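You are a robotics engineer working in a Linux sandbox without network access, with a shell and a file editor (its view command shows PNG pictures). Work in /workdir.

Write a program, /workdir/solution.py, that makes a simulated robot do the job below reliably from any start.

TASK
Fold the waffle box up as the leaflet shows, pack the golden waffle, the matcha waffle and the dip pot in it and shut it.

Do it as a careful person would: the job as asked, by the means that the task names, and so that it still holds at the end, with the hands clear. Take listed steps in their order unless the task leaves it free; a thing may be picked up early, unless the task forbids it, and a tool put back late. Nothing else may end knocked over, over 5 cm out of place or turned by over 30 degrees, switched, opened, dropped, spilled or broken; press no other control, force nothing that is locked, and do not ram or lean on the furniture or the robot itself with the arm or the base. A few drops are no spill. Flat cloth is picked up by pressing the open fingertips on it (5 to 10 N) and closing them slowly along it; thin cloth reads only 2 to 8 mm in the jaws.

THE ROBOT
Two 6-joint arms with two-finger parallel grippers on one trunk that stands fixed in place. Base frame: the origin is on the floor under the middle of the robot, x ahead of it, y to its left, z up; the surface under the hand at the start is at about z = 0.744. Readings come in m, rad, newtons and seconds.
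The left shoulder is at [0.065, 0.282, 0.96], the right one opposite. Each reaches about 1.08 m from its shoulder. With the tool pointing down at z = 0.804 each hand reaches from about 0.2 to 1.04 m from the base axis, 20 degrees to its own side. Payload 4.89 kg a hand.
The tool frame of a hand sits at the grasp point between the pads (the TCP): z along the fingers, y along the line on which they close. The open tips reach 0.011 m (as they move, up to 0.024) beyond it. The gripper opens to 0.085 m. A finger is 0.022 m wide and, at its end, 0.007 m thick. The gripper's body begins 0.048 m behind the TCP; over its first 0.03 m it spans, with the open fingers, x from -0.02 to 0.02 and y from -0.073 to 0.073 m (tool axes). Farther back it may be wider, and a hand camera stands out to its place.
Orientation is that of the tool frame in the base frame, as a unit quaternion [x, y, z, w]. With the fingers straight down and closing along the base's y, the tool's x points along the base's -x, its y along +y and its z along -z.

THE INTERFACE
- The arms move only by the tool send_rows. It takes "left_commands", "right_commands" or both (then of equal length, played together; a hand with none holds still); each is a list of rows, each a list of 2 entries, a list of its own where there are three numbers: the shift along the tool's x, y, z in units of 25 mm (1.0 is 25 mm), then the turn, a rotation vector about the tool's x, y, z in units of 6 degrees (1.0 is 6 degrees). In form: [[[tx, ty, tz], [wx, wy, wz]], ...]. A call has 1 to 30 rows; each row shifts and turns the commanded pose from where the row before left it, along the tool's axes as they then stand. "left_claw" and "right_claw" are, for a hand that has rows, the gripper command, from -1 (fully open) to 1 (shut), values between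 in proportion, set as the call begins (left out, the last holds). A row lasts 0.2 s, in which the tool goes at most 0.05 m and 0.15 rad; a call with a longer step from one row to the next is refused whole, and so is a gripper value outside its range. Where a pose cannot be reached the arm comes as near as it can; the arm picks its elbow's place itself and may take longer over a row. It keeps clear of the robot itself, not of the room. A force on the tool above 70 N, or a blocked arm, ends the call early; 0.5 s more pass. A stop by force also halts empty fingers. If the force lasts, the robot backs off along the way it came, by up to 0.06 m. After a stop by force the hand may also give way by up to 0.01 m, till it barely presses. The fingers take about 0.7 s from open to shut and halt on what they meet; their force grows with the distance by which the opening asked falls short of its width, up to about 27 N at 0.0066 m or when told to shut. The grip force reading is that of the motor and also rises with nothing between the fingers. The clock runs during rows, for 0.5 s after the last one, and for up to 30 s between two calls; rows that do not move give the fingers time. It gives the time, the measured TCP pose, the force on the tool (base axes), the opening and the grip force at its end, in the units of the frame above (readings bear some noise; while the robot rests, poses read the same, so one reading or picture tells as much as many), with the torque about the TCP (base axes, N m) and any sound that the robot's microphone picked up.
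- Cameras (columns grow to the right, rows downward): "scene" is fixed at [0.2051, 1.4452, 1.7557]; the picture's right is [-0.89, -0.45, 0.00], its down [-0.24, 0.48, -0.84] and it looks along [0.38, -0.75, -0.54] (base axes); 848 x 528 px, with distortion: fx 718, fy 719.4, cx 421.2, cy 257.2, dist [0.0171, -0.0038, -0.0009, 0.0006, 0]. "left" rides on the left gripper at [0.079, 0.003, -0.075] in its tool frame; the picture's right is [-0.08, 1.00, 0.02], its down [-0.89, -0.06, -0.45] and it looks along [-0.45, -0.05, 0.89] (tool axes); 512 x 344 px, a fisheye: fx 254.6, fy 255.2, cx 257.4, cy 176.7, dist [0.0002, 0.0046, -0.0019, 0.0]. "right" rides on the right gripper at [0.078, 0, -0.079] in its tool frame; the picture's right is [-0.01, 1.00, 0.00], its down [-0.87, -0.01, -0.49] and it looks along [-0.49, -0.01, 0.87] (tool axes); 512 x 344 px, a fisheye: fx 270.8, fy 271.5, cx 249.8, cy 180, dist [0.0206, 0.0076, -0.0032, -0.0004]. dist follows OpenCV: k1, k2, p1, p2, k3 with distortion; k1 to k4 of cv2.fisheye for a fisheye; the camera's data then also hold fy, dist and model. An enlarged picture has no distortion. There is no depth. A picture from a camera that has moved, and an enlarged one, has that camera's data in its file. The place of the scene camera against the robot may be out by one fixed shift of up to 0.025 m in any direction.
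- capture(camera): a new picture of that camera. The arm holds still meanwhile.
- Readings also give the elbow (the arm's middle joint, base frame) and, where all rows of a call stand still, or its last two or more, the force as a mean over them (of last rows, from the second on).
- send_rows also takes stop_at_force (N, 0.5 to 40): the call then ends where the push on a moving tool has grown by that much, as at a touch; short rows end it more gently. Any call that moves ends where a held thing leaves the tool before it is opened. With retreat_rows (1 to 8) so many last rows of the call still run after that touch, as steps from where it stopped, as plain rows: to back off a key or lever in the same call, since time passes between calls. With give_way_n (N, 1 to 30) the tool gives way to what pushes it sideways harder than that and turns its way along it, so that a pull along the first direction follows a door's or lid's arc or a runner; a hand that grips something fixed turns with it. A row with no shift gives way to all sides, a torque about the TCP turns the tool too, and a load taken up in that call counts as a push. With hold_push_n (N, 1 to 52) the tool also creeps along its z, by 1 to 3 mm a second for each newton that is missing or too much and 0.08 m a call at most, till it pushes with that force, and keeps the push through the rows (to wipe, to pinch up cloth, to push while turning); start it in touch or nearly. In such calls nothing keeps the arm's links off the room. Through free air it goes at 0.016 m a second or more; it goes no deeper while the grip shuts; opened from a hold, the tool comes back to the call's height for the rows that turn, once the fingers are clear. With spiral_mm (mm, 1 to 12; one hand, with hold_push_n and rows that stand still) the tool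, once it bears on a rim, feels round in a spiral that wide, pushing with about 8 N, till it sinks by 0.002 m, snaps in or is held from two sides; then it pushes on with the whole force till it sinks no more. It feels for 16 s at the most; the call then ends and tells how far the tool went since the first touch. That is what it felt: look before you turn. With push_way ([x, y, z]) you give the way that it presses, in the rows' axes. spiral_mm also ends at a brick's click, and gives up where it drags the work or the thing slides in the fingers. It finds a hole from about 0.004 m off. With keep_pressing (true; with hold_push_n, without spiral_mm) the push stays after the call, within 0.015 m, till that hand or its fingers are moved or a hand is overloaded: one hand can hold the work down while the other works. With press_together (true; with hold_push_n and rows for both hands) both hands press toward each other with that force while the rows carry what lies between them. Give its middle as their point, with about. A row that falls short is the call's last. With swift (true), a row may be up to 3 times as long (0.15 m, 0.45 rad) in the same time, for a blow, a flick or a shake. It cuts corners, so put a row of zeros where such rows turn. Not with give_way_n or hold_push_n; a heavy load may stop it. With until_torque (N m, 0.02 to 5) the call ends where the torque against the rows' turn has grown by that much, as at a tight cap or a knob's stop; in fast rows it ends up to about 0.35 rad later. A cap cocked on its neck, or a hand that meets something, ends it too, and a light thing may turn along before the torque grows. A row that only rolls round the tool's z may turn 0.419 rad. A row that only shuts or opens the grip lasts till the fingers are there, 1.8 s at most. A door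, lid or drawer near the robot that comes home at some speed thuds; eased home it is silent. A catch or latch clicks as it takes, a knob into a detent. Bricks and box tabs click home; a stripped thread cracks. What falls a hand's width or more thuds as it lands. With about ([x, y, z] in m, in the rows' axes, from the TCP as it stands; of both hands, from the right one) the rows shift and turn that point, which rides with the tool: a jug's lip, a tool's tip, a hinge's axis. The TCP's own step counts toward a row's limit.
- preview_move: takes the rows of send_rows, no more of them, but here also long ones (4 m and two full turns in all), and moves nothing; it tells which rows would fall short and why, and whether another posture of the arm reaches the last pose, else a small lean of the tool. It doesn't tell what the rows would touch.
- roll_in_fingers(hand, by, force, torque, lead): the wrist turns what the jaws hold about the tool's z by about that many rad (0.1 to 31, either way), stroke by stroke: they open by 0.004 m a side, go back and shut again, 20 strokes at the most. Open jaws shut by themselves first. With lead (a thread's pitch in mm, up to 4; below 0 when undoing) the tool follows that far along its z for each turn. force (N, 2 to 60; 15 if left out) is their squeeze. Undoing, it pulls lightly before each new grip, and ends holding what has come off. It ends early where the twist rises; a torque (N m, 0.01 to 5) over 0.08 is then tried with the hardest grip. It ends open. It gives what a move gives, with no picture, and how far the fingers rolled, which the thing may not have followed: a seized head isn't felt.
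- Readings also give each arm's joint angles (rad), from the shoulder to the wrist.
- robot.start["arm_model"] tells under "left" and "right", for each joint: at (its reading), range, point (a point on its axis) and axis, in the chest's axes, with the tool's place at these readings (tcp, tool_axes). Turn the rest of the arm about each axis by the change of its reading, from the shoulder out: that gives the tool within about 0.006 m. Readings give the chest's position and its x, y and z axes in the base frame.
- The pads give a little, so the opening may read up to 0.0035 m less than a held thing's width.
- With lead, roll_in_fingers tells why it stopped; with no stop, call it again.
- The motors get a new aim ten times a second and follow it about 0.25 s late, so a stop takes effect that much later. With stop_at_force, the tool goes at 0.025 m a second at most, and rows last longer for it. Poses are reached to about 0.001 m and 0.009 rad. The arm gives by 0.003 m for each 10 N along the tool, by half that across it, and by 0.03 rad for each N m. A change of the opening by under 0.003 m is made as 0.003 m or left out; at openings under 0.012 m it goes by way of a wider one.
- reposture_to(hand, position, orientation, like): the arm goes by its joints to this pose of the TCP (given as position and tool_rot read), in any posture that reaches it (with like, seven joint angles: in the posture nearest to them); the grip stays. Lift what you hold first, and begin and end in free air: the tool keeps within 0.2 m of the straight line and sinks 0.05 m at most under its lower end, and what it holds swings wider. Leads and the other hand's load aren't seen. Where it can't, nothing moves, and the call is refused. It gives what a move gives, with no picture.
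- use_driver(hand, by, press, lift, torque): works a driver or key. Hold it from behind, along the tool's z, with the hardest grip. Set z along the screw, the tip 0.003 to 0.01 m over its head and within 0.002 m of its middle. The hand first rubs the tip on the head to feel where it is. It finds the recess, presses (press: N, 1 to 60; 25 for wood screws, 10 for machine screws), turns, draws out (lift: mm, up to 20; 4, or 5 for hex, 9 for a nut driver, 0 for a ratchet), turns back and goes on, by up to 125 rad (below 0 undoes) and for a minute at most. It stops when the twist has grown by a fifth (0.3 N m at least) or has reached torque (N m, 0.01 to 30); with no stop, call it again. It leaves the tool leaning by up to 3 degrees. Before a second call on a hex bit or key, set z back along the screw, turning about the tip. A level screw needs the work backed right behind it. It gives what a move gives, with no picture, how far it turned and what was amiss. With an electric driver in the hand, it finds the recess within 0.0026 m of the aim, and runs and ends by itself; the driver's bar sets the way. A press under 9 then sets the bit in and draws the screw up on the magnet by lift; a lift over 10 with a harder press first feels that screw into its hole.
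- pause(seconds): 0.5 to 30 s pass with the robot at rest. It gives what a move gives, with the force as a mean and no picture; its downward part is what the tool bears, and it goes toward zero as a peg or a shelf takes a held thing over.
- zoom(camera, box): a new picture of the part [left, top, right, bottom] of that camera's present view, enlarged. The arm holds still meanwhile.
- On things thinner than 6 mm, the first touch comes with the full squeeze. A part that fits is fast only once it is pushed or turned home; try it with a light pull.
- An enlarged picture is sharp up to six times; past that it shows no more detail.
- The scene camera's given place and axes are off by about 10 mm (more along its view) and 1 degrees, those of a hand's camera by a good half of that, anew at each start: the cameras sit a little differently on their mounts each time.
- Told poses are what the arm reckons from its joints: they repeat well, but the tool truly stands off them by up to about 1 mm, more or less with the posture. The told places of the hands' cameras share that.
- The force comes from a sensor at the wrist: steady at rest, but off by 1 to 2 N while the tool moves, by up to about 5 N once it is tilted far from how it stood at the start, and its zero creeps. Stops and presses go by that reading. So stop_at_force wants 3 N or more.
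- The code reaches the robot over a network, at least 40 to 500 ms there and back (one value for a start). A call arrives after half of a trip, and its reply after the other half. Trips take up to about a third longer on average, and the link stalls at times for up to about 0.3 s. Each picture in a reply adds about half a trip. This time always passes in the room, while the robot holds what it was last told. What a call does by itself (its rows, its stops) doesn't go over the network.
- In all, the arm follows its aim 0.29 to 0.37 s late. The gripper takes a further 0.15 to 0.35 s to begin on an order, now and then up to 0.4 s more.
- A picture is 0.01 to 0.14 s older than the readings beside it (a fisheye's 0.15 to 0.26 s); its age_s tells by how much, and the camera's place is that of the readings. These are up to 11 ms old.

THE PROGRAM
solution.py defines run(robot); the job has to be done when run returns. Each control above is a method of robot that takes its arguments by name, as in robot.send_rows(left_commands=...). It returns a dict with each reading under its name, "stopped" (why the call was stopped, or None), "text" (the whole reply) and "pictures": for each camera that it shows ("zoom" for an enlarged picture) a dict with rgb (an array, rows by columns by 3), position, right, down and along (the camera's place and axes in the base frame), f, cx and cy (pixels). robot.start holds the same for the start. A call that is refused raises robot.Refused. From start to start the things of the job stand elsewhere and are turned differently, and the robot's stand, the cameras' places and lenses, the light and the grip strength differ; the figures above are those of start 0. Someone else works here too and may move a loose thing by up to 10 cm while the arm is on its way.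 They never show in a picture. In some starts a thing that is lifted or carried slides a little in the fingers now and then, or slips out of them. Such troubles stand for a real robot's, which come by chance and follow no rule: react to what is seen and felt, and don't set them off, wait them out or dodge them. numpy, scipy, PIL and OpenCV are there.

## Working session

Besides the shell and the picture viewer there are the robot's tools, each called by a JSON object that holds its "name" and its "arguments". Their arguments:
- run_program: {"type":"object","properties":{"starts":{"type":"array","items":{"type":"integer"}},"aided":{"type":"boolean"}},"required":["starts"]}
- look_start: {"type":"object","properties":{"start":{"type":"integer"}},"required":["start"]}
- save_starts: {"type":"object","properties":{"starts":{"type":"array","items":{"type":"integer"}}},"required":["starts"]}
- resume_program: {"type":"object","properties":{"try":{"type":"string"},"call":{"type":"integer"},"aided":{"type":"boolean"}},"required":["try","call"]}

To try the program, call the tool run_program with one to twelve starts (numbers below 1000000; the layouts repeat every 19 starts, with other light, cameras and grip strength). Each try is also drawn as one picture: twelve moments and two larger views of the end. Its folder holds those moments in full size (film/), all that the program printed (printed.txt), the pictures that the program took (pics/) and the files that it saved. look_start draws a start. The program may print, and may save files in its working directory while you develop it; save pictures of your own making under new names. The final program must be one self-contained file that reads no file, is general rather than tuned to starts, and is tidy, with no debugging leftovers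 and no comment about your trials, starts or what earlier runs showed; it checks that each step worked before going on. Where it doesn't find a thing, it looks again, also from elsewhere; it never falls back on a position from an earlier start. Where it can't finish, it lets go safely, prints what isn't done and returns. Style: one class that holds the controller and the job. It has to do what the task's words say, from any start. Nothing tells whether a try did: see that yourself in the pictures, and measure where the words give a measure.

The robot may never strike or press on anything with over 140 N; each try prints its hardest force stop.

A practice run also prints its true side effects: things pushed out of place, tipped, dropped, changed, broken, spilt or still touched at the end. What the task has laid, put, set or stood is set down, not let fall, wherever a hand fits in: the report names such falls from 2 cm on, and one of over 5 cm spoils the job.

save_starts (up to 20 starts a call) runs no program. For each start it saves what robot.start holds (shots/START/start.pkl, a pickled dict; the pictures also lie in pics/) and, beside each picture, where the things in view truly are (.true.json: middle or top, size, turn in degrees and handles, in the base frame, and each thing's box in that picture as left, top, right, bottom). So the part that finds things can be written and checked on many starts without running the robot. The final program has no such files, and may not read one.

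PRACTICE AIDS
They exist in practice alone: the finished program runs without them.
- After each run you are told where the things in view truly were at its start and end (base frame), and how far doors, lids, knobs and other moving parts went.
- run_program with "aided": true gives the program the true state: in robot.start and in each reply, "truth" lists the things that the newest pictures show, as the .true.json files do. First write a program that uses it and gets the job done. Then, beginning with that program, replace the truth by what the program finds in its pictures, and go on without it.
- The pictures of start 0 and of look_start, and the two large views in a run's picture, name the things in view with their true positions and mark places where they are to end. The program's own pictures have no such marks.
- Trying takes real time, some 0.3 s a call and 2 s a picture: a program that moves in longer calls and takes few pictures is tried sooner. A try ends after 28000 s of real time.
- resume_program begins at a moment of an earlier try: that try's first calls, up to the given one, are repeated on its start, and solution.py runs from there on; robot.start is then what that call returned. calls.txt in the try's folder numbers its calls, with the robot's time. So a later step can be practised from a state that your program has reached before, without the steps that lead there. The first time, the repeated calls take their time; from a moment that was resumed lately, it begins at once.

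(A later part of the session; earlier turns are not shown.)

```bash
cd /workdir && ls runs | tail -30 && grep -n TROUBLE runs/072_start*/log.txt
```

```text
069_start150
069_start151
070_start134
070_start135
070_start136
070_start137
070_start138
070_start140
070_start141
070_start143
070_start145
070_start148
070_start150
070_start151
071_start134
071_start140
071_start148
071_start151
072_start152
072_start153
072_start154
072_start155
072_start156
072_start157
072_start158
072_start159
072_start160
072_start161
072_start162
072_start163
runs/072_start157/log.txt:205:924 TROUBLE the back wall is not folded
runs/072_start158/log.txt:201:962 TROUBLE the back wall is not folded
runs/072_start158/log.txt:375:2076 TROUBLE the dip pot has moved
runs/072_start159/log.txt:230:1012 TROUBLE the back wall is not folded
runs/072_start159/log.txt:254:1123 TROUBLE the back wall is not folded
runs/072_start159/log.txt:279:1237 TROUBLE the back wall is not folded
runs/072_start159/log.txt:306:1357 TROUBLE the back wall is not folded
runs/072_start163/log.txt:206:872 TROUBLE the back wall is not folded
runs/072_start163/log.txt:255:1095 TROUBLE the left wing is not folded
runs/072_start163/log.txt:434:2151 TROUBLE the dip pot has slipped out
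runs/072_start163/log.txt:504:2558 TROUBLE the lid stands open
runs/072_start163/log.txt:528:2676 TROUBLE the flap stands on the front wall
runs/072_start163/log.txt:551:2786 TROUBLE the flap stands on the front wall
runs/072_start163/log.txt:581:2945 TROUBLE the lid stands open
```

```bash
cd /workdir && cat src/e_fold.py && cat src/g_run.py
```

```text
    # ------------------------------------------------------------------ folding

    def sweep(self, way, rows, width=0, **options):
        self.run_path(way.hand, stroke(way, rows, width), **options)
        self.trace(way, width)  #dbg

    def enter(self, way, row, width=0):
        """Come to the first row of a stroke through free air."""
        self.travel(way.hand, self.box @ stroke(way, [row], width)[0], width)

    def reached(self, way, width=0):
        """(distance outside the crease, height) of the working spot."""
        return apply(inv(way.frame), self.spot(way.hand, working_spot(way, width)))[::2]

    def load(self, way):
        """(outward, upward) force on the working hand."""
        return (self.force(way.hand) @ way.frame[:3, :3])[::2]

    def feel_edge(self, way, distance, force):
        """Press the outer pad on the table and against the card's edge, this far outside the crease.

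        Where the table ends close by, its height is felt on the card, and the pad stays just above it.
        Trues up the way by what is felt, and returns how far the hand aims into the card.
        """
        brink = abs(apply(inv(level(self.corner)) @ self.box @ way.frame, distance * X)[0]) < 16
        out, top = (distance - 9, 3) if brink else (distance + 7, 0)
        self.note('brink') if brink else 0  #dbg
        self.enter(way, (distance + 7, 70, 6), way.width)
        self.sweep(way, [(out, top + 8, 6)], way.width, stop_at_force=6)
        for up in (-2.5, -4.5, -6.5):
            self.sweep(way, [(out, top + up, 6)], way.width, step=3)
            if self.load(way)[1] > 2:
                break
        way.frame = way.frame @ rigid(np.clip(self.reached(way, way.width)[1] - top + 0.6, -2, 2) * Z)
        up = -0.4 if brink else -1.6 if self.load(way)[1] > 2 else -3
        if brink:
            self.sweep(way, [(out, 8, 6), (distance + 7, 8, 6), (distance + 7, up, 6)], way.width, step=4)
        out = distance - 2.5
        self.sweep(way, [(distance + 5, up, 6), (out, up, 6)], way.width, step=3)
        for _ in range(3):
            if self.load(way)[0] < 0.85 * force:
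                out -= min(4, (force - self.load(way)[0]) / 2.4)
                self.sweep(way, [(out, up, 6)], way.width, step=3)
        felt = self.reached(way, way.width)[0]
        if self.load(way)[0] < 0.6 * force:
            raise RuntimeError("the pad doesn't feel the card's edge")
        way.frame = way.frame @ rigid(vec(felt - distance, 0, brink))
        return felt - out

    def lifts(self, name):
        """The ways to lift a flat panel by its far edge and fold it over."""
        panel = PANELS[name]
        outs, alongs = ((panel.corners - panel.hinge) @ turn(Z, heading(panel.out))).T[:2]
        depth, ends = outs.max(), alongs[outs > outs.max() - 1]
        rows = [(depth + 7, 70, 6), (depth + 7, 0, 6), lifting(depth, 60), lifting(depth, 120), (-20, 22, 0)]
        ways = self.strokes(name, rows, 45, shifts=ends.mean() + np.ptp(ends) * vec(0, -0.27, 0.27))
        for way in ways:
            way.depth = depth
        return ways

    def fold_up(self, name, hold, top=None, seconds=0):
        """Lift a flat panel by its edge and fold it over; press it on to the top angle to set the crease."""
        def creasing(angle):
            return *chain((depth - 10 - 7 * cos(angle), angle), (1.5, angle - 90), (7, 0), (1.3, -90)), 0

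        def pressed_to():
            out, up = self.reached(way)
            return heading(vec(out - 7, up - 0.2)) + 2

        way = self.team_up(self.lifts(name), hold, **{name: top or 120})
        depth, preload = way.depth, 8
        if self.angles[name] < 12:
            preload = self.feel_edge(way, depth, (15 if hold is ON_FLOOR else 12) + 4 * self.retries) + 1.5
            self.sweep(way, [lifting(depth, angle, preload) for angle in range(4, 53, 12)]
                       + [lifting(depth, 35, 2), lifting(depth, 20, -2), (depth + 7, 8, 6)], 45)
        elif self.angles[name] < 50:
            self.enter(way, (depth + 7, 70, 6), 45)
        if self.angles[name] < 50:
            self.sweep(way, [(depth + 5, 0, 6), lifting(depth, 0, 0)], 45, step=15)
            self.sweep(way, [lifting(depth, angle, preload) for angle in range(0, 121, 10)], 45, wait=2)
            self.sweep(way, [*((*chain((depth - 8, angle)), 6) for angle in range(105, 44, -15)), (depth, 75, 6)], 45)
            self.angles[name] = 62
        if top:
            self.enter(way, (depth + 12, 75, 0))
            self.sweep(way, [(depth + 12, 20, 0), *map(creasing, np.linspace(60, top, 9))], wait=2)
            aim = top
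            for _ in range(4):
                if pressed_to() < top - 1.5:
                    aim += min(top - pressed_to(), 5)
                    self.sweep(way, [creasing(aim)])
            for share in (0.15, 0.25, 0.6):
                self.pause(share * seconds)
                self.note('pressed to %.1f' % pressed_to())  #dbg
                if pressed_to() > top + 0.7:
                    aim += top - pressed_to()
                    self.sweep(way, [creasing(aim)], wait=0)
            self.sweep(way, [*map(creasing, np.linspace(top, 80, 6)), (25, 85, 0)])
            self.angles[name] = 88
        self.check(way.hand, name, 75 if top else 45)

    def fold_ear(self, name):
        """Swing an ear of a standing side round into the box, far enough for it to stay, and right the side."""
        sx, sy = np.sign(PANELS[name].hinge[:2])
        arms = {hand: apply(inv(self.box), ARM_BASE * MIRROR[hand]) for hand in HANDS}

        def pushing(way, angle, gap=0, height=None):
            height = height or np.interp(angle, (0, 90), (12, 17))  # rising, to keep the ear's corner off the card
            along, normal = vec(-sx * sin(angle), sy * cos(angle), 0), vec(sx * cos(angle), sy * sin(angle), 0)
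            rotation = (turn(np.cross(Z, arms[way.hand]), np.interp(angle, (0, 120), (way.lean, way.late_lean)))
                        @ turn(np.cross(Z, normal), 15) @ turn(Z, way.roll) @ DOWN)
            return fingertip(vec(sx * 91.5, sy * 73.3, height) + 45 * along + (1.5 + gap) * normal, normal, rotation)

        ways = [SimpleNamespace(hand=hand, roll=roll, lean=lean, late_lean=late_lean, width=0,
                                cost=lean / 5 + late_lean / 3 + abs(cos(roll)))
                for hand, roll, (lean, late_lean) in product(HANDS, range(0, 360, 45),
                                                             ((0, 0), (15, 0), (0, 12), (15, 12), (25, 12), (8, 24)))]
        for way in ways:
            way.poses = [pushing(way, -30, 12, 85), pushing(way, -30, 12), *(pushing(way, a) for a in (20, 60, 105, 148))]
        way = self.team_up(ways, ON_FLOOR, **{name: 148})
        self.travel(way.hand, self.box @ way.poses[0], 0)
        self.run_path(way.hand, [way.poses[1]], stop_at_force=6)
        self.run_path(way.hand, [pushing(way, angle) for angle in range(-30, 91, 15)], stop_at_force=15)
        self.log('ear 90', way.hand)  #dbg
        self.run_path(way.hand, [pushing(way, angle) for angle in np.linspace(100, 148, 5)])
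        self.pause(6)
        self.log('ear top', way.hand)  #dbg
        beside = [rigid(-55 * sy * Y) @ pushing(way, 0, gap, height) for gap, height in ((18, 42), (-2.5, 42), (18, 85))]
        self.run_path(way.hand, [*(pushing(way, angle) for angle in range(130, -31, -20)), beside[0]])
        self.log('ear off', way.hand)  #dbg
        self.run_path(way.hand, [beside[1]], step=4, wait=4)
        self.log('side', way.hand)  #dbg
        self.run_path(way.hand, [beside[0]], step=2, wait=0)
        self.run_path(way.hand, [beside[2]])
        self.angles[name] = 85
        self.check(way.hand, name, 55)

    def break_wall(self, names, bends, rest):
        """Scoop up the far edge of a wall and the two panels on it, and bend them through these angles."""
        lengths = [abs(PANELS[name].corners[2, 1] - PANELS[name].hinge[1]) for name in names]
        edge = sum(lengths)
        under = [(edge - inward, up, tilt) for inward, up, tilt in (
            (3.7, 4.6, 14), (4.7, 10.6, 24), (6.7, 17.6, 36), (9.7, 23.6, 48), (15.7, 27.6, 55), (27.7, 30.6, 55))]
        arc = scooping(lengths - 21 * Z, bends)
        away = [(edge + 11, arc[0][1], 40), (edge + 11, arc[0][1] + 60, 30)]
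        ways = self.strokes(names[0], [(edge + 7, 70, 6), (edge + 7, 0, 6), *under[2::2], *arc[::-4], *away], 45)
        way = self.team_up(ways, ON_FLOOR, **dict(zip(names, bends[-1])))
        self.feel_edge(way, edge, 11 + 3 * self.retries)
        self.angles.update(zip(names, rest))
        self.sweep(way, under, 45)
        self.sweep(way, arc, 45, step=20)
        self.sweep(way, arc[::-1] + away, 45, step=20)
        self.check(way.hand, names[0], 20)

    def rolling(self):
        """Stroke rows that stand the front wall up by its inner wall and bend that over, from where they are now."""
        def row(wall, bend, tilt):
            return *chain((53.1, wall), (6.7, wall + 0.45 * bend), (45, wall + bend), (1.5, wall + bend - 90),
                          (11, -tilt)), tilt

        wall, bend = self.angles['front wall'], self.angles['wall top'] + self.angles['inner wall']
        if wall > 78:
            return [(-36, 110, 4), (-36, 70, 4)]
        if bend > 55:
            return [(90, 125, 30), *(row(*stage) for stage in np.linspace((wall - 18, bend - 12, 30), (85, 122, 4), 8))]
        stages = (33, 18, 50), (50, 24, 42), (62, 32, 34), (70, 42, 26), (76, 57, 18), (81, 75, 10), (84, 92, 4)
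        return [(130, 110, 30), (130, 40, 35), (96.5, 36, 50), *(row(*stage) for stage in stages)]

    def roll_front(self, names):
        """Stand the front wall up, roll it over the ears and push its tabs into their slots."""
        over = self.rolling()
        down = [(-36, 57, 4), (-40, 45, 4), (-41, 33, 2), (-39, 22, 0), (-35, 14, -4), (-29, 14, -4)]
        ways = self.strokes('front wall', over[::2] + down[2::2] + [(-10, 8, -4)], 0, rolls=(0, 180))
        way = self.team_up(ways, ON_FLOOR, **dict(zip(names, (88, 50, 60))))
        self.bear_down(OTHER[way.hand], 40)
        self.enter(way, over[0])
        self.angles.update(zip(names, (48, 50, 35)))
        self.sweep(way, over[1:], step=20)
        self.sweep(way, [row for row in down if row[1] < over[-1][1]], step=5)
        if getattr(self, 'sabotage', 0) and not self.retries: raise RuntimeError('sabotage')  #dbg
        # The tabs rub on the floor: push them over it with a lift, then ease off and draw them down.
        aim, across, draws = down[-1][0], 0, 0
        for force in (14, 19, 22, *np.arange(24, 40, 0.7)):
            aim += np.clip((force + self.load(way)[0]) / 2.2, 0, 7)
            self.sweep(way, [(aim, min(self.reached(way)[1] + 2.5, 23), -4)], step=1.2, wait=2)
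            out = self.reached(way)[0]
            across += out > -19
            if self.clicks > 1 or out > -2:
                break
            if across > 2:
                self.sweep(way, [(out + 4.5, 17, -4), (out + 4.5, 7, -4), (out + 2, 13, -4)], step=2, wait=3)
                aim, across, draws = out + 2, 0, draws + 1
                if self.clicks > 1 or draws > 2:
                    break
        out = np.clip(self.reached(way)[0] + 11, -8, 0)
        self.sweep(way, [(-32, 20, -4), (-32, 80, 0)], step=10)
        self.angles.update(zip(names, ROLLED))
        self.check(way.hand, 'front wall', 78)
        self.angles.update(zip(names, ROLLED))
        if self.clicks < 2:
            self.press_home(way, out)

    def press_home(self, way, out):
        """Press on the top of the rolled wall, this far outside its crease, till its tabs click."""
        self.enter(way, (out, 80, 0))
        self.sweep(way, [(out, 49.5, 0)], step=4)
        for force in (25, 35, 45, 55):
            if self.clicks < 2:
                self.bear_down(way.hand, force)
        self.lift_off(way.hand, 30)
        if not self.clicks and self.retries < 2:
            raise RuntimeError("the tabs don't click home")

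    # ------------------------------------------------------------------ the job

    def back_off(self):
        """Take both hands away from the work, the one that holds the box last."""
        for hand in HANDS:
            if not self.holder or hand != self.holder.hand:
                with suppress(RuntimeError):
                    if self.spot(hand)[2] < 110:
                        self.lift_off(hand)
                with suppress(RuntimeError):
                    self.park(hand)
        self.let_go()

    def attempt(self, step, subject, *arguments):
        """Do a step; if it goes wrong, back off, see how things stand and try again."""
        self.subject = subject
        for self.retries in range(4):
            self.note('STEP', step.__name__, subject)  #dbg
            try:
                if self.retries:
                    self.back_off()
                    self.park('right')
                    self.inspect('left', *(name for name in np.ravel(subject) if name in PANELS))
                return step(subject, *arguments)
            except RuntimeError as error:
                self.note('TROUBLE', error)  #dbg
                trouble = error
        raise trouble

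    def steps(self):
        """The leaflet's folds in its order, then the packing and the lid."""
        near, far = self.near, OTHER[self.near]
        sides = sorted((near + ' side', far + ' side'),
                       key=lambda name: -min(15, self.pair(self.lifts(name), ON_FLOOR, {name: 151}, -40).score))
        return [*((self.fold_up, name, ON_FLOOR, 151, 12) for name in sides),
                *((self.fold_ear, f'{side} {end} ear') for end in ('back', 'front') for side in (far, near)),
                (self.break_wall, FRONT, [(15, 7, 15), (72, 12, 15)], (33, 3, 8)),
                (self.roll_front, FRONT),
                (self.break_wall, BACK, [(15, 5, 12), (66, 5, 15), (90, 25, 15)], (30, 5, 12)),
                *((self.fold_up, side + ' wing', ON_LID, 161, 6) for side in (near, far)),
                (self.fold_up, 'flap', ON_LID),
                *((step, name) for name in FOODS[:2] for step in (self.pack, self.push_aside)),
                (self.pack, FOODS[2]),
                (self.draw_in, FOODS[2]),
                (self.raise_lid, BACK),
                (self.shut, BACK)]

    def run(self):
        """Do the job and leave the hands clear; tell what isn't done, if anything."""
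        undone = None
        try:
            self.survey()
            undone = self.steps()
            while undone:
                self.attempt(*undone[0])
                del undone[0]
        except RuntimeError as error:
            words = [f"{step.__name__.replace('_', ' ')} ({', '.join(np.ravel(subject))})" for step, subject, *_ in undone or ()]
            print(f"Gave up because {error}. Not done: {'; '.join(words) or 'the whole job'}.")
        with suppress(RuntimeError):
            self.back_off()


def run(robot):
    WaffleBoxJob(robot).run()
```

```bash
cd /workdir && sed -n 200,256p runs/072_start159/log.txt | cut -c1-260; ls runs/072_start159 | head -20; cat src/dbg.py
```

```text
910  sw l [-13.   11.6] F [-5.8  1.3]  H [ -0.8 -10.2  43.8] 
912  sw l [-12.7  11.7] F [-26.6   1.3]  H [ -0.4 -11.   43.6] 
913  sw l [-12.3  11.8] F [-32.    1.1]  H [ -0.2 -12.   43.7] 
915  sw l [-11.6  11.8] F [-31.3   0. ]  H [ -0.6 -13.3  43.8] 
918  sw l [-11.5  11.5] F [-8. -4.]  H [ -0.3 -12.8  43.9] 
921  sw l [-30.6  81.2] F [0.5 0.8]  H [  0.1 -11.9  43.7] 
926 view 39 left
926 box 0.78 0.74 0.77 0.78  FW 91/?
926 CHECK front wall 
936 >> ['heard: click, click']
936  sw l [ 0.3 55.5] F [-1.9 13.9]  H [  1.2 -10.2  42.9] 
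938 STEP break_wall ('back wall', 'lid', 'flap')
938 team left room 25 cost 0 hold 1
945 resync left [ 1.8  1.5 -0.3] 0.007
952 resync right [-1.5  1.4 -0.1] 0.002
963 press r at [-17.6   4.2   8.2] err [ 2.8  0.6 32. ] F [-0.1 -0.6 47.7] w0.0  
968 view 40 left
968 box 0.62 0.62 0.59 0.62  
976  sw l [246.2   7.6] F [-0.5 -0.2]  H [-0.1 -0.8 47.5] 
978  sw l [247.5   1. ] F [ 1.4 10.1]  H [ 0.4 -0.5 47.2] 
980  sw l [238.9  -0.2] F [4.3 2.6]  H [ 0.  -0.8 47.5] 
981  sw l [238.1  -0.4] F [10.6  2.3]  H [ 0.2 -0.8 47.3] 
984  sw l [212.2  30.2] F [-0.2  0.9]  H [-0.3 -0.6 47.5] 
990  sw l [-74.7 202.8] F [-0.8  0.8]  H [-0.  -0.4 47.3] 
998  sw l [251.1 134.6] F [-0.6  0. ]  H [-0.4 -1.1 47.5] 
1002 view 41 left
1002 box 0.65 0.62 0.70 0.65  BW 3/? L 10/?
1012 view 42 left
1012 box 0.61 0.64 0.40 0.61  BW -2/? L 17/?
1012 CHECK back wall 
1012 TROUBLE the back wall is not folded
1012 STEP break_wall ('back wall', 'lid', 'flap')
1034 view 43 left
1034 box 0.69 0.70 0.63 0.69  BW -1/? L 17/? F 7/?
1042 view 44 left
1042 box 0.67 0.66 0.63 0.67  BW -3/? L 20/? F 5/?
1042 team left room 25 cost 0 hold 1
1062 resync right [-0.7 -1.3 -0.3] 0.007
1073 press r at [-16.8   5.    8. ] err [ 4.1  0.7 31.2] F [-2.4 -1.6 48.8] w0.0  
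1077 view 45 left
1077 box 0.68 0.68 0.67 0.68  
1086  sw l [245.9   8.2] F [-0.   0.9]  H [-2.6 -1.6 48.8] 
1088  sw l [247.3   1.1] F [0.8 9.4]  H [-1.9 -1.4 48.4] 
1090  sw l [237.9  -0.2] F [2.3 3.5]  H [-2.2 -1.5 48.6] 
1091  sw l [235.5  -0.5] F [7.2 2.7]  H [-2.2 -1.6 48.6] 
1092  sw l [234.8  -0.1] F [14.2  3. ]  H [-2.1 -1.8 48.6] 
1095  sw l [211.4  30.6] F [-0.2  0.8]  H [-2.2 -0.8 48.3] 
1102  sw l [-74.7 203.6] F [-1.1  1.5]  H [-2.3 -1.2 48.6] 
1109  sw l [251.1 135.5] F [-0.5  0.7]  H [-0.8  0.1 48.1] 
1113 view 46 left
1113 box 0.61 0.63 0.72 0.61  BW 2/? L 12/?
1123 view 47 left
1123 box 0.60 0.61 0.48 0.60  BW -0/? L 15/?
1123 CHECK back wall 
1123 TROUBLE the back wall is not folded
1123 STEP break_wall ('back wall', 'lid', 'flap')
1140 resync right [ 0.2 -1.1 -3.1] 0.016
calls.txt
film
film.png
log.txt
pics
printed.txt
solution.py
view001.pkl
view002.pkl
view003.pkl
view004.pkl
view005.pkl
view006.pkl
view007.pkl
view008.pkl
view009.pkl
view010.pkl
view011.pkl
view012.pkl
view013.pkl


import pickle, time, traceback
np.set_printoptions(suppress=True, linewidth=200, precision=1)
_f = open("log.txt", "w"); VERBOSE = True
def _note(s, *a): print('%.0f' % s.reply.get('time_s', 0), *a, file=_f, flush=True)
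def _heard(s):
    ex = [l for l in s.reply['text'].split('\n') if l and not l.startswith(('left_', 'right_', 'chest', 'time_s', 'stops so')) and 'joints allow' not in l]
    if ex: s.note('>>', [e[:150] for e in ex])
def _truth(s, name, r=None):
    for t in (r or s.reply).get('truth', []):
        if t['name'] == name: return t
def _box_error(s):
    t = s.truth('waffle box')
    if not t: return ''
    return 'true-est %s yaw %.1f t%g' % (apply(inv(s.box), np.array(t['centre']) * 1e3) - 1.5 * Z, wrap(t['yaw'] - s.place[3]), t['tilt'])
def _true_angles(s):
    return ' '.join(''.join(w[0] for w in t['name'].split()[2:]).upper() + '=%g' % t['now'] for t in sorted(s.reply.get('truth', []), key=lambda t: t['name']) if 'now' in t and abs(t['now'] - s.last.get(t['name'], 0)) > .7 and not s.last.update({t['name']: t['now']}))
def _log(s, tag, h, spot=TIP):
    s.note(tag, h[0], 'at', s.spot(h, spot), 'err', (s.pose(h) - s.aim[h])[:3, 3] @ s.box[:3, :3], 'F', s.force(h), 'w%.1f' % s.width(h), s.true_angles(), s.box_error())
def _keep(s, view):
    s.kept = getattr(s, 'kept', 0) + 1
    state = {k: v for k, v in s.__dict__.items() if k not in ('robot', 'reply', 'lens', 'mask')}
    v = dict(view.__dict__); v.pop('rgb'); v['lens'] = dict(v['lens'])
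    pickle.dump((v, state, s.reply.get('truth')), open('view%03d.pkl' % s.kept, 'wb'))
    s.note('view', s.kept, view.camera)
for _k, _v in dict(note=_note, heard_log=_heard, truth=_truth, box_error=_box_error, true_angles=_true_angles, log=_log, keep=_keep, last={}).items():
    setattr(WaffleBoxJob, _k, _v)

def run(robot):
    s = WaffleBoxJob(robot)
    if 'STATE_' in globals():
        import base64, zlib
        s.__dict__.update(pickle.loads(zlib.decompress(base64.b64decode(STATE_)))); s.angles = {**dict.fromkeys(PANELS, 0), **s.angles}; s.retries = 0; s.pause(0.5)
        if s.holder: s.holder.hold = next((h for h in (ON_LID, ON_WALL) if hasattr(s.holder, 'hold') and np.array_equal(h.spots, s.holder.hold.spots)), ON_FLOOR)
    try: trial(s)
    except Exception as e: s.note('EXC', repr(e), [(f.name, f.lineno) for f in traceback.extract_tb(e.__traceback__)[2:]])
ROOMS_=[[[749.0, 220.0, 744.0, -37.0], [636.7, -574.4, 744.0, 2.0], [995.9, 163.4, 744.0, -13.8]], [[839.0, 11.0, 741.0, 169.0], [593.5, -650.4, 741.0, 1.0], [1024.9, -15.9, 741.0, -9.1]], [[812.0, 155.0, 748.0, 7.0], [997.9, -439.7, 748.0, 33.0], [1068.1, 319.8, 748.0, 34.5]], [[778.0, -195.0, 748.0, -24.0], [519.5, -725.8, 748.0, -7.5], [1050.3, -45.6, 748.0, -21.8]], [[775.0, 21.0, 741.0, -175.0], [596.0, -668.6, 741.0, 0.5], [1006.0, -180.5, 741.0, 4.2]], [[829.0, 152.0, 734.0, 31.0], [714.0, -547.0, 734.0, 11.5], [1058.5, 101.3, 734.0, 14.9]], [[777.0, 12.0, 732.0, -2.0], [604.2, -712.2, 732.0, -2.5], [962.9, -20.4, 732.0, -5.5]], [[702.0, 353.0, 733.0, 53.0], [904.6, -147.4, 733.0, 39.5], [858.1, 542.9, 733.0, 41.0]], [[786.0, 224.0, 745.0, 158.0], [650.0, -580.0, 745.0, 1.5], [1000.0, 150.0, 745.0, 1.0]], [[703.0, 255.0, 741.0, 20.0], [930.0, -350.0, 741.0, 29.0], [994.9, 341.5, 741.0, 44.0]], [[805.0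, 22.0, 732.0, 149.0], [451.6, -680.2, 732.0, -12.5], [960.5, -159.5, 732.0, -21.1]], [[760.0, 197.0, 733.0, 12.0], [703.2, -558.7, 733.0, 11.0], [1038.8, 46.6, 733.0, -4.8]], [[779.0, -97.0, 738.0, 157.0], [456.4, -810.0, 738.0, -11.5], [1008.6, -226.4, 738.0, -12.6]], [[849.0, -61.0, 749.0, 157.0], [518.9, -774.1, 749.0, -11.0], [1025.0, -254.6, 749.0, -27.5]], [[752.0, 183.0, 742.0, 29.0], [689.8, -560.8, 742.0, 6.5], [1120.5, 126.0, 742.0, 8.4]], [[809.0, 232.0, 735.0, 155.0], [763.0, -507.8, 735.0, 10.5], [1144.9, 171.8, 735.0, 10.9]], [[756.0, -2.0, 745.0, -1.0], [677.1, -598.1, 745.0, 7.0], [1012.1, 15.0, 745.0, 3.2]], [[827.0, 318.0, 739.0, 36.0], [787.3, -422.5, 739.0, 15.0], [1042.5, 231.4, 739.0, 21.0]], [[754.0, 427.0, 742.0, 77.0], [898.5, -88.9, 742.0, 42.5], [880.6, 605.7, 742.0, 35.8]]]
def true_foods(s,r=None):
    for n in FOODS:
        t=s.truth(n,r)
        if t: s.foods[n]=SimpleNamespace(name=n,place=vec(t['centre'][0]*1e3,t['centre'][1]*1e3,t['foot_top_z'][0]*1e3,t['yaw']),size=np.array(t['size'])*1e3)
def true_place(s):
    t=s.truth('waffle box'); s.place=np.r_[np.array(t['centre'])*1e3-1.5*Z,t['yaw']]; s.place[:3]=apply(s.box,.8*Y)
def cheat(s):
    for h in HANDS: s.view(h,s.robot.start['pictures'][h])
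    true_place(s); true_foods(s)
    _,s.corner,s.leaflet=map(np.array,min(ROOMS_,key=lambda r:norm(r[0][:2]-s.place[:2])+abs(wrap(r[0][3]-s.place[3]))))
    s.corner[2]=s.leaflet[2]=s.place[2]
def _trace(s, way, w):
    s.note(' sw', way.hand[0], s.reached(way, w), 'F', s.load(way), s.true_angles(), *(['H', s.force(s.holder.hand), s.box_error()[8:]] if VERBOSE and s.holder else []))
def truth_angles(s, r=None):
    out = {}
    for t in (r or s.reply).get('truth', []):
        if 'now' in t: out[t['name'][11:].replace('lid wing', 'wing').replace('lid flap', 'flap')] = t['now']
    return out
def _angle_error(s, names):
    a = truth_angles(s)
    return ' '.join('%s %.0f/%s' % (''.join(w[0] for w in n.split()).upper(), s.angles[n], '%.0f' % a[n] if n in a else '?') for n in names)
WaffleBoxJob.angle_error = _angle_error
def _food_error(s, name, pose):
    t = s.truth(name)
    if not t: return name[0] + ':?'
    return '%s: true-est %s yaw %.0f t%g %s' % (name[0], apply(inv(pose), np.r_[t['centre'][:2], t['foot_top_z'][0]] * 1e3), wrap(t['yaw'] - heading(pose[:, 0]), 180), t['tilt'], np.int32(np.array(t['size']) * 1e3 + .5))
WaffleBoxJob.food_error = _food_error
WaffleBoxJob.trace = _trace
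def why(s, ways, n=2):
    table, *room = s.room_blocks(); out = []
    for h in HANDS:
      for w in [w for w in s.rank(ways, s.card_blocks()) if w.hand == h][:n]:
        g = lambda b, k: (block_gaps(w.shape.centres[:, k:], b) - w.shape.radii[k:])
        f = lambda a, k=0: '%.0f@%s' % (a.min(), ','.join(str(i + (k if j else 0)) for j, i in enumerate(np.unravel_index(a.argmin(), a.shape))))
        out.append('%s c%.0f: sp %s leaf %s ctr %s tab %s card %s' % (w.hand[0], w.cost, f(w.shape.spare), f(g(room[:1], 0)), f(g(room[1:], 0)), f(g([table], 6), 6), f(g(s.card_blocks(), 12), 12)))
    return '\n    ' + '\n    '.join(out) + '\n'
```

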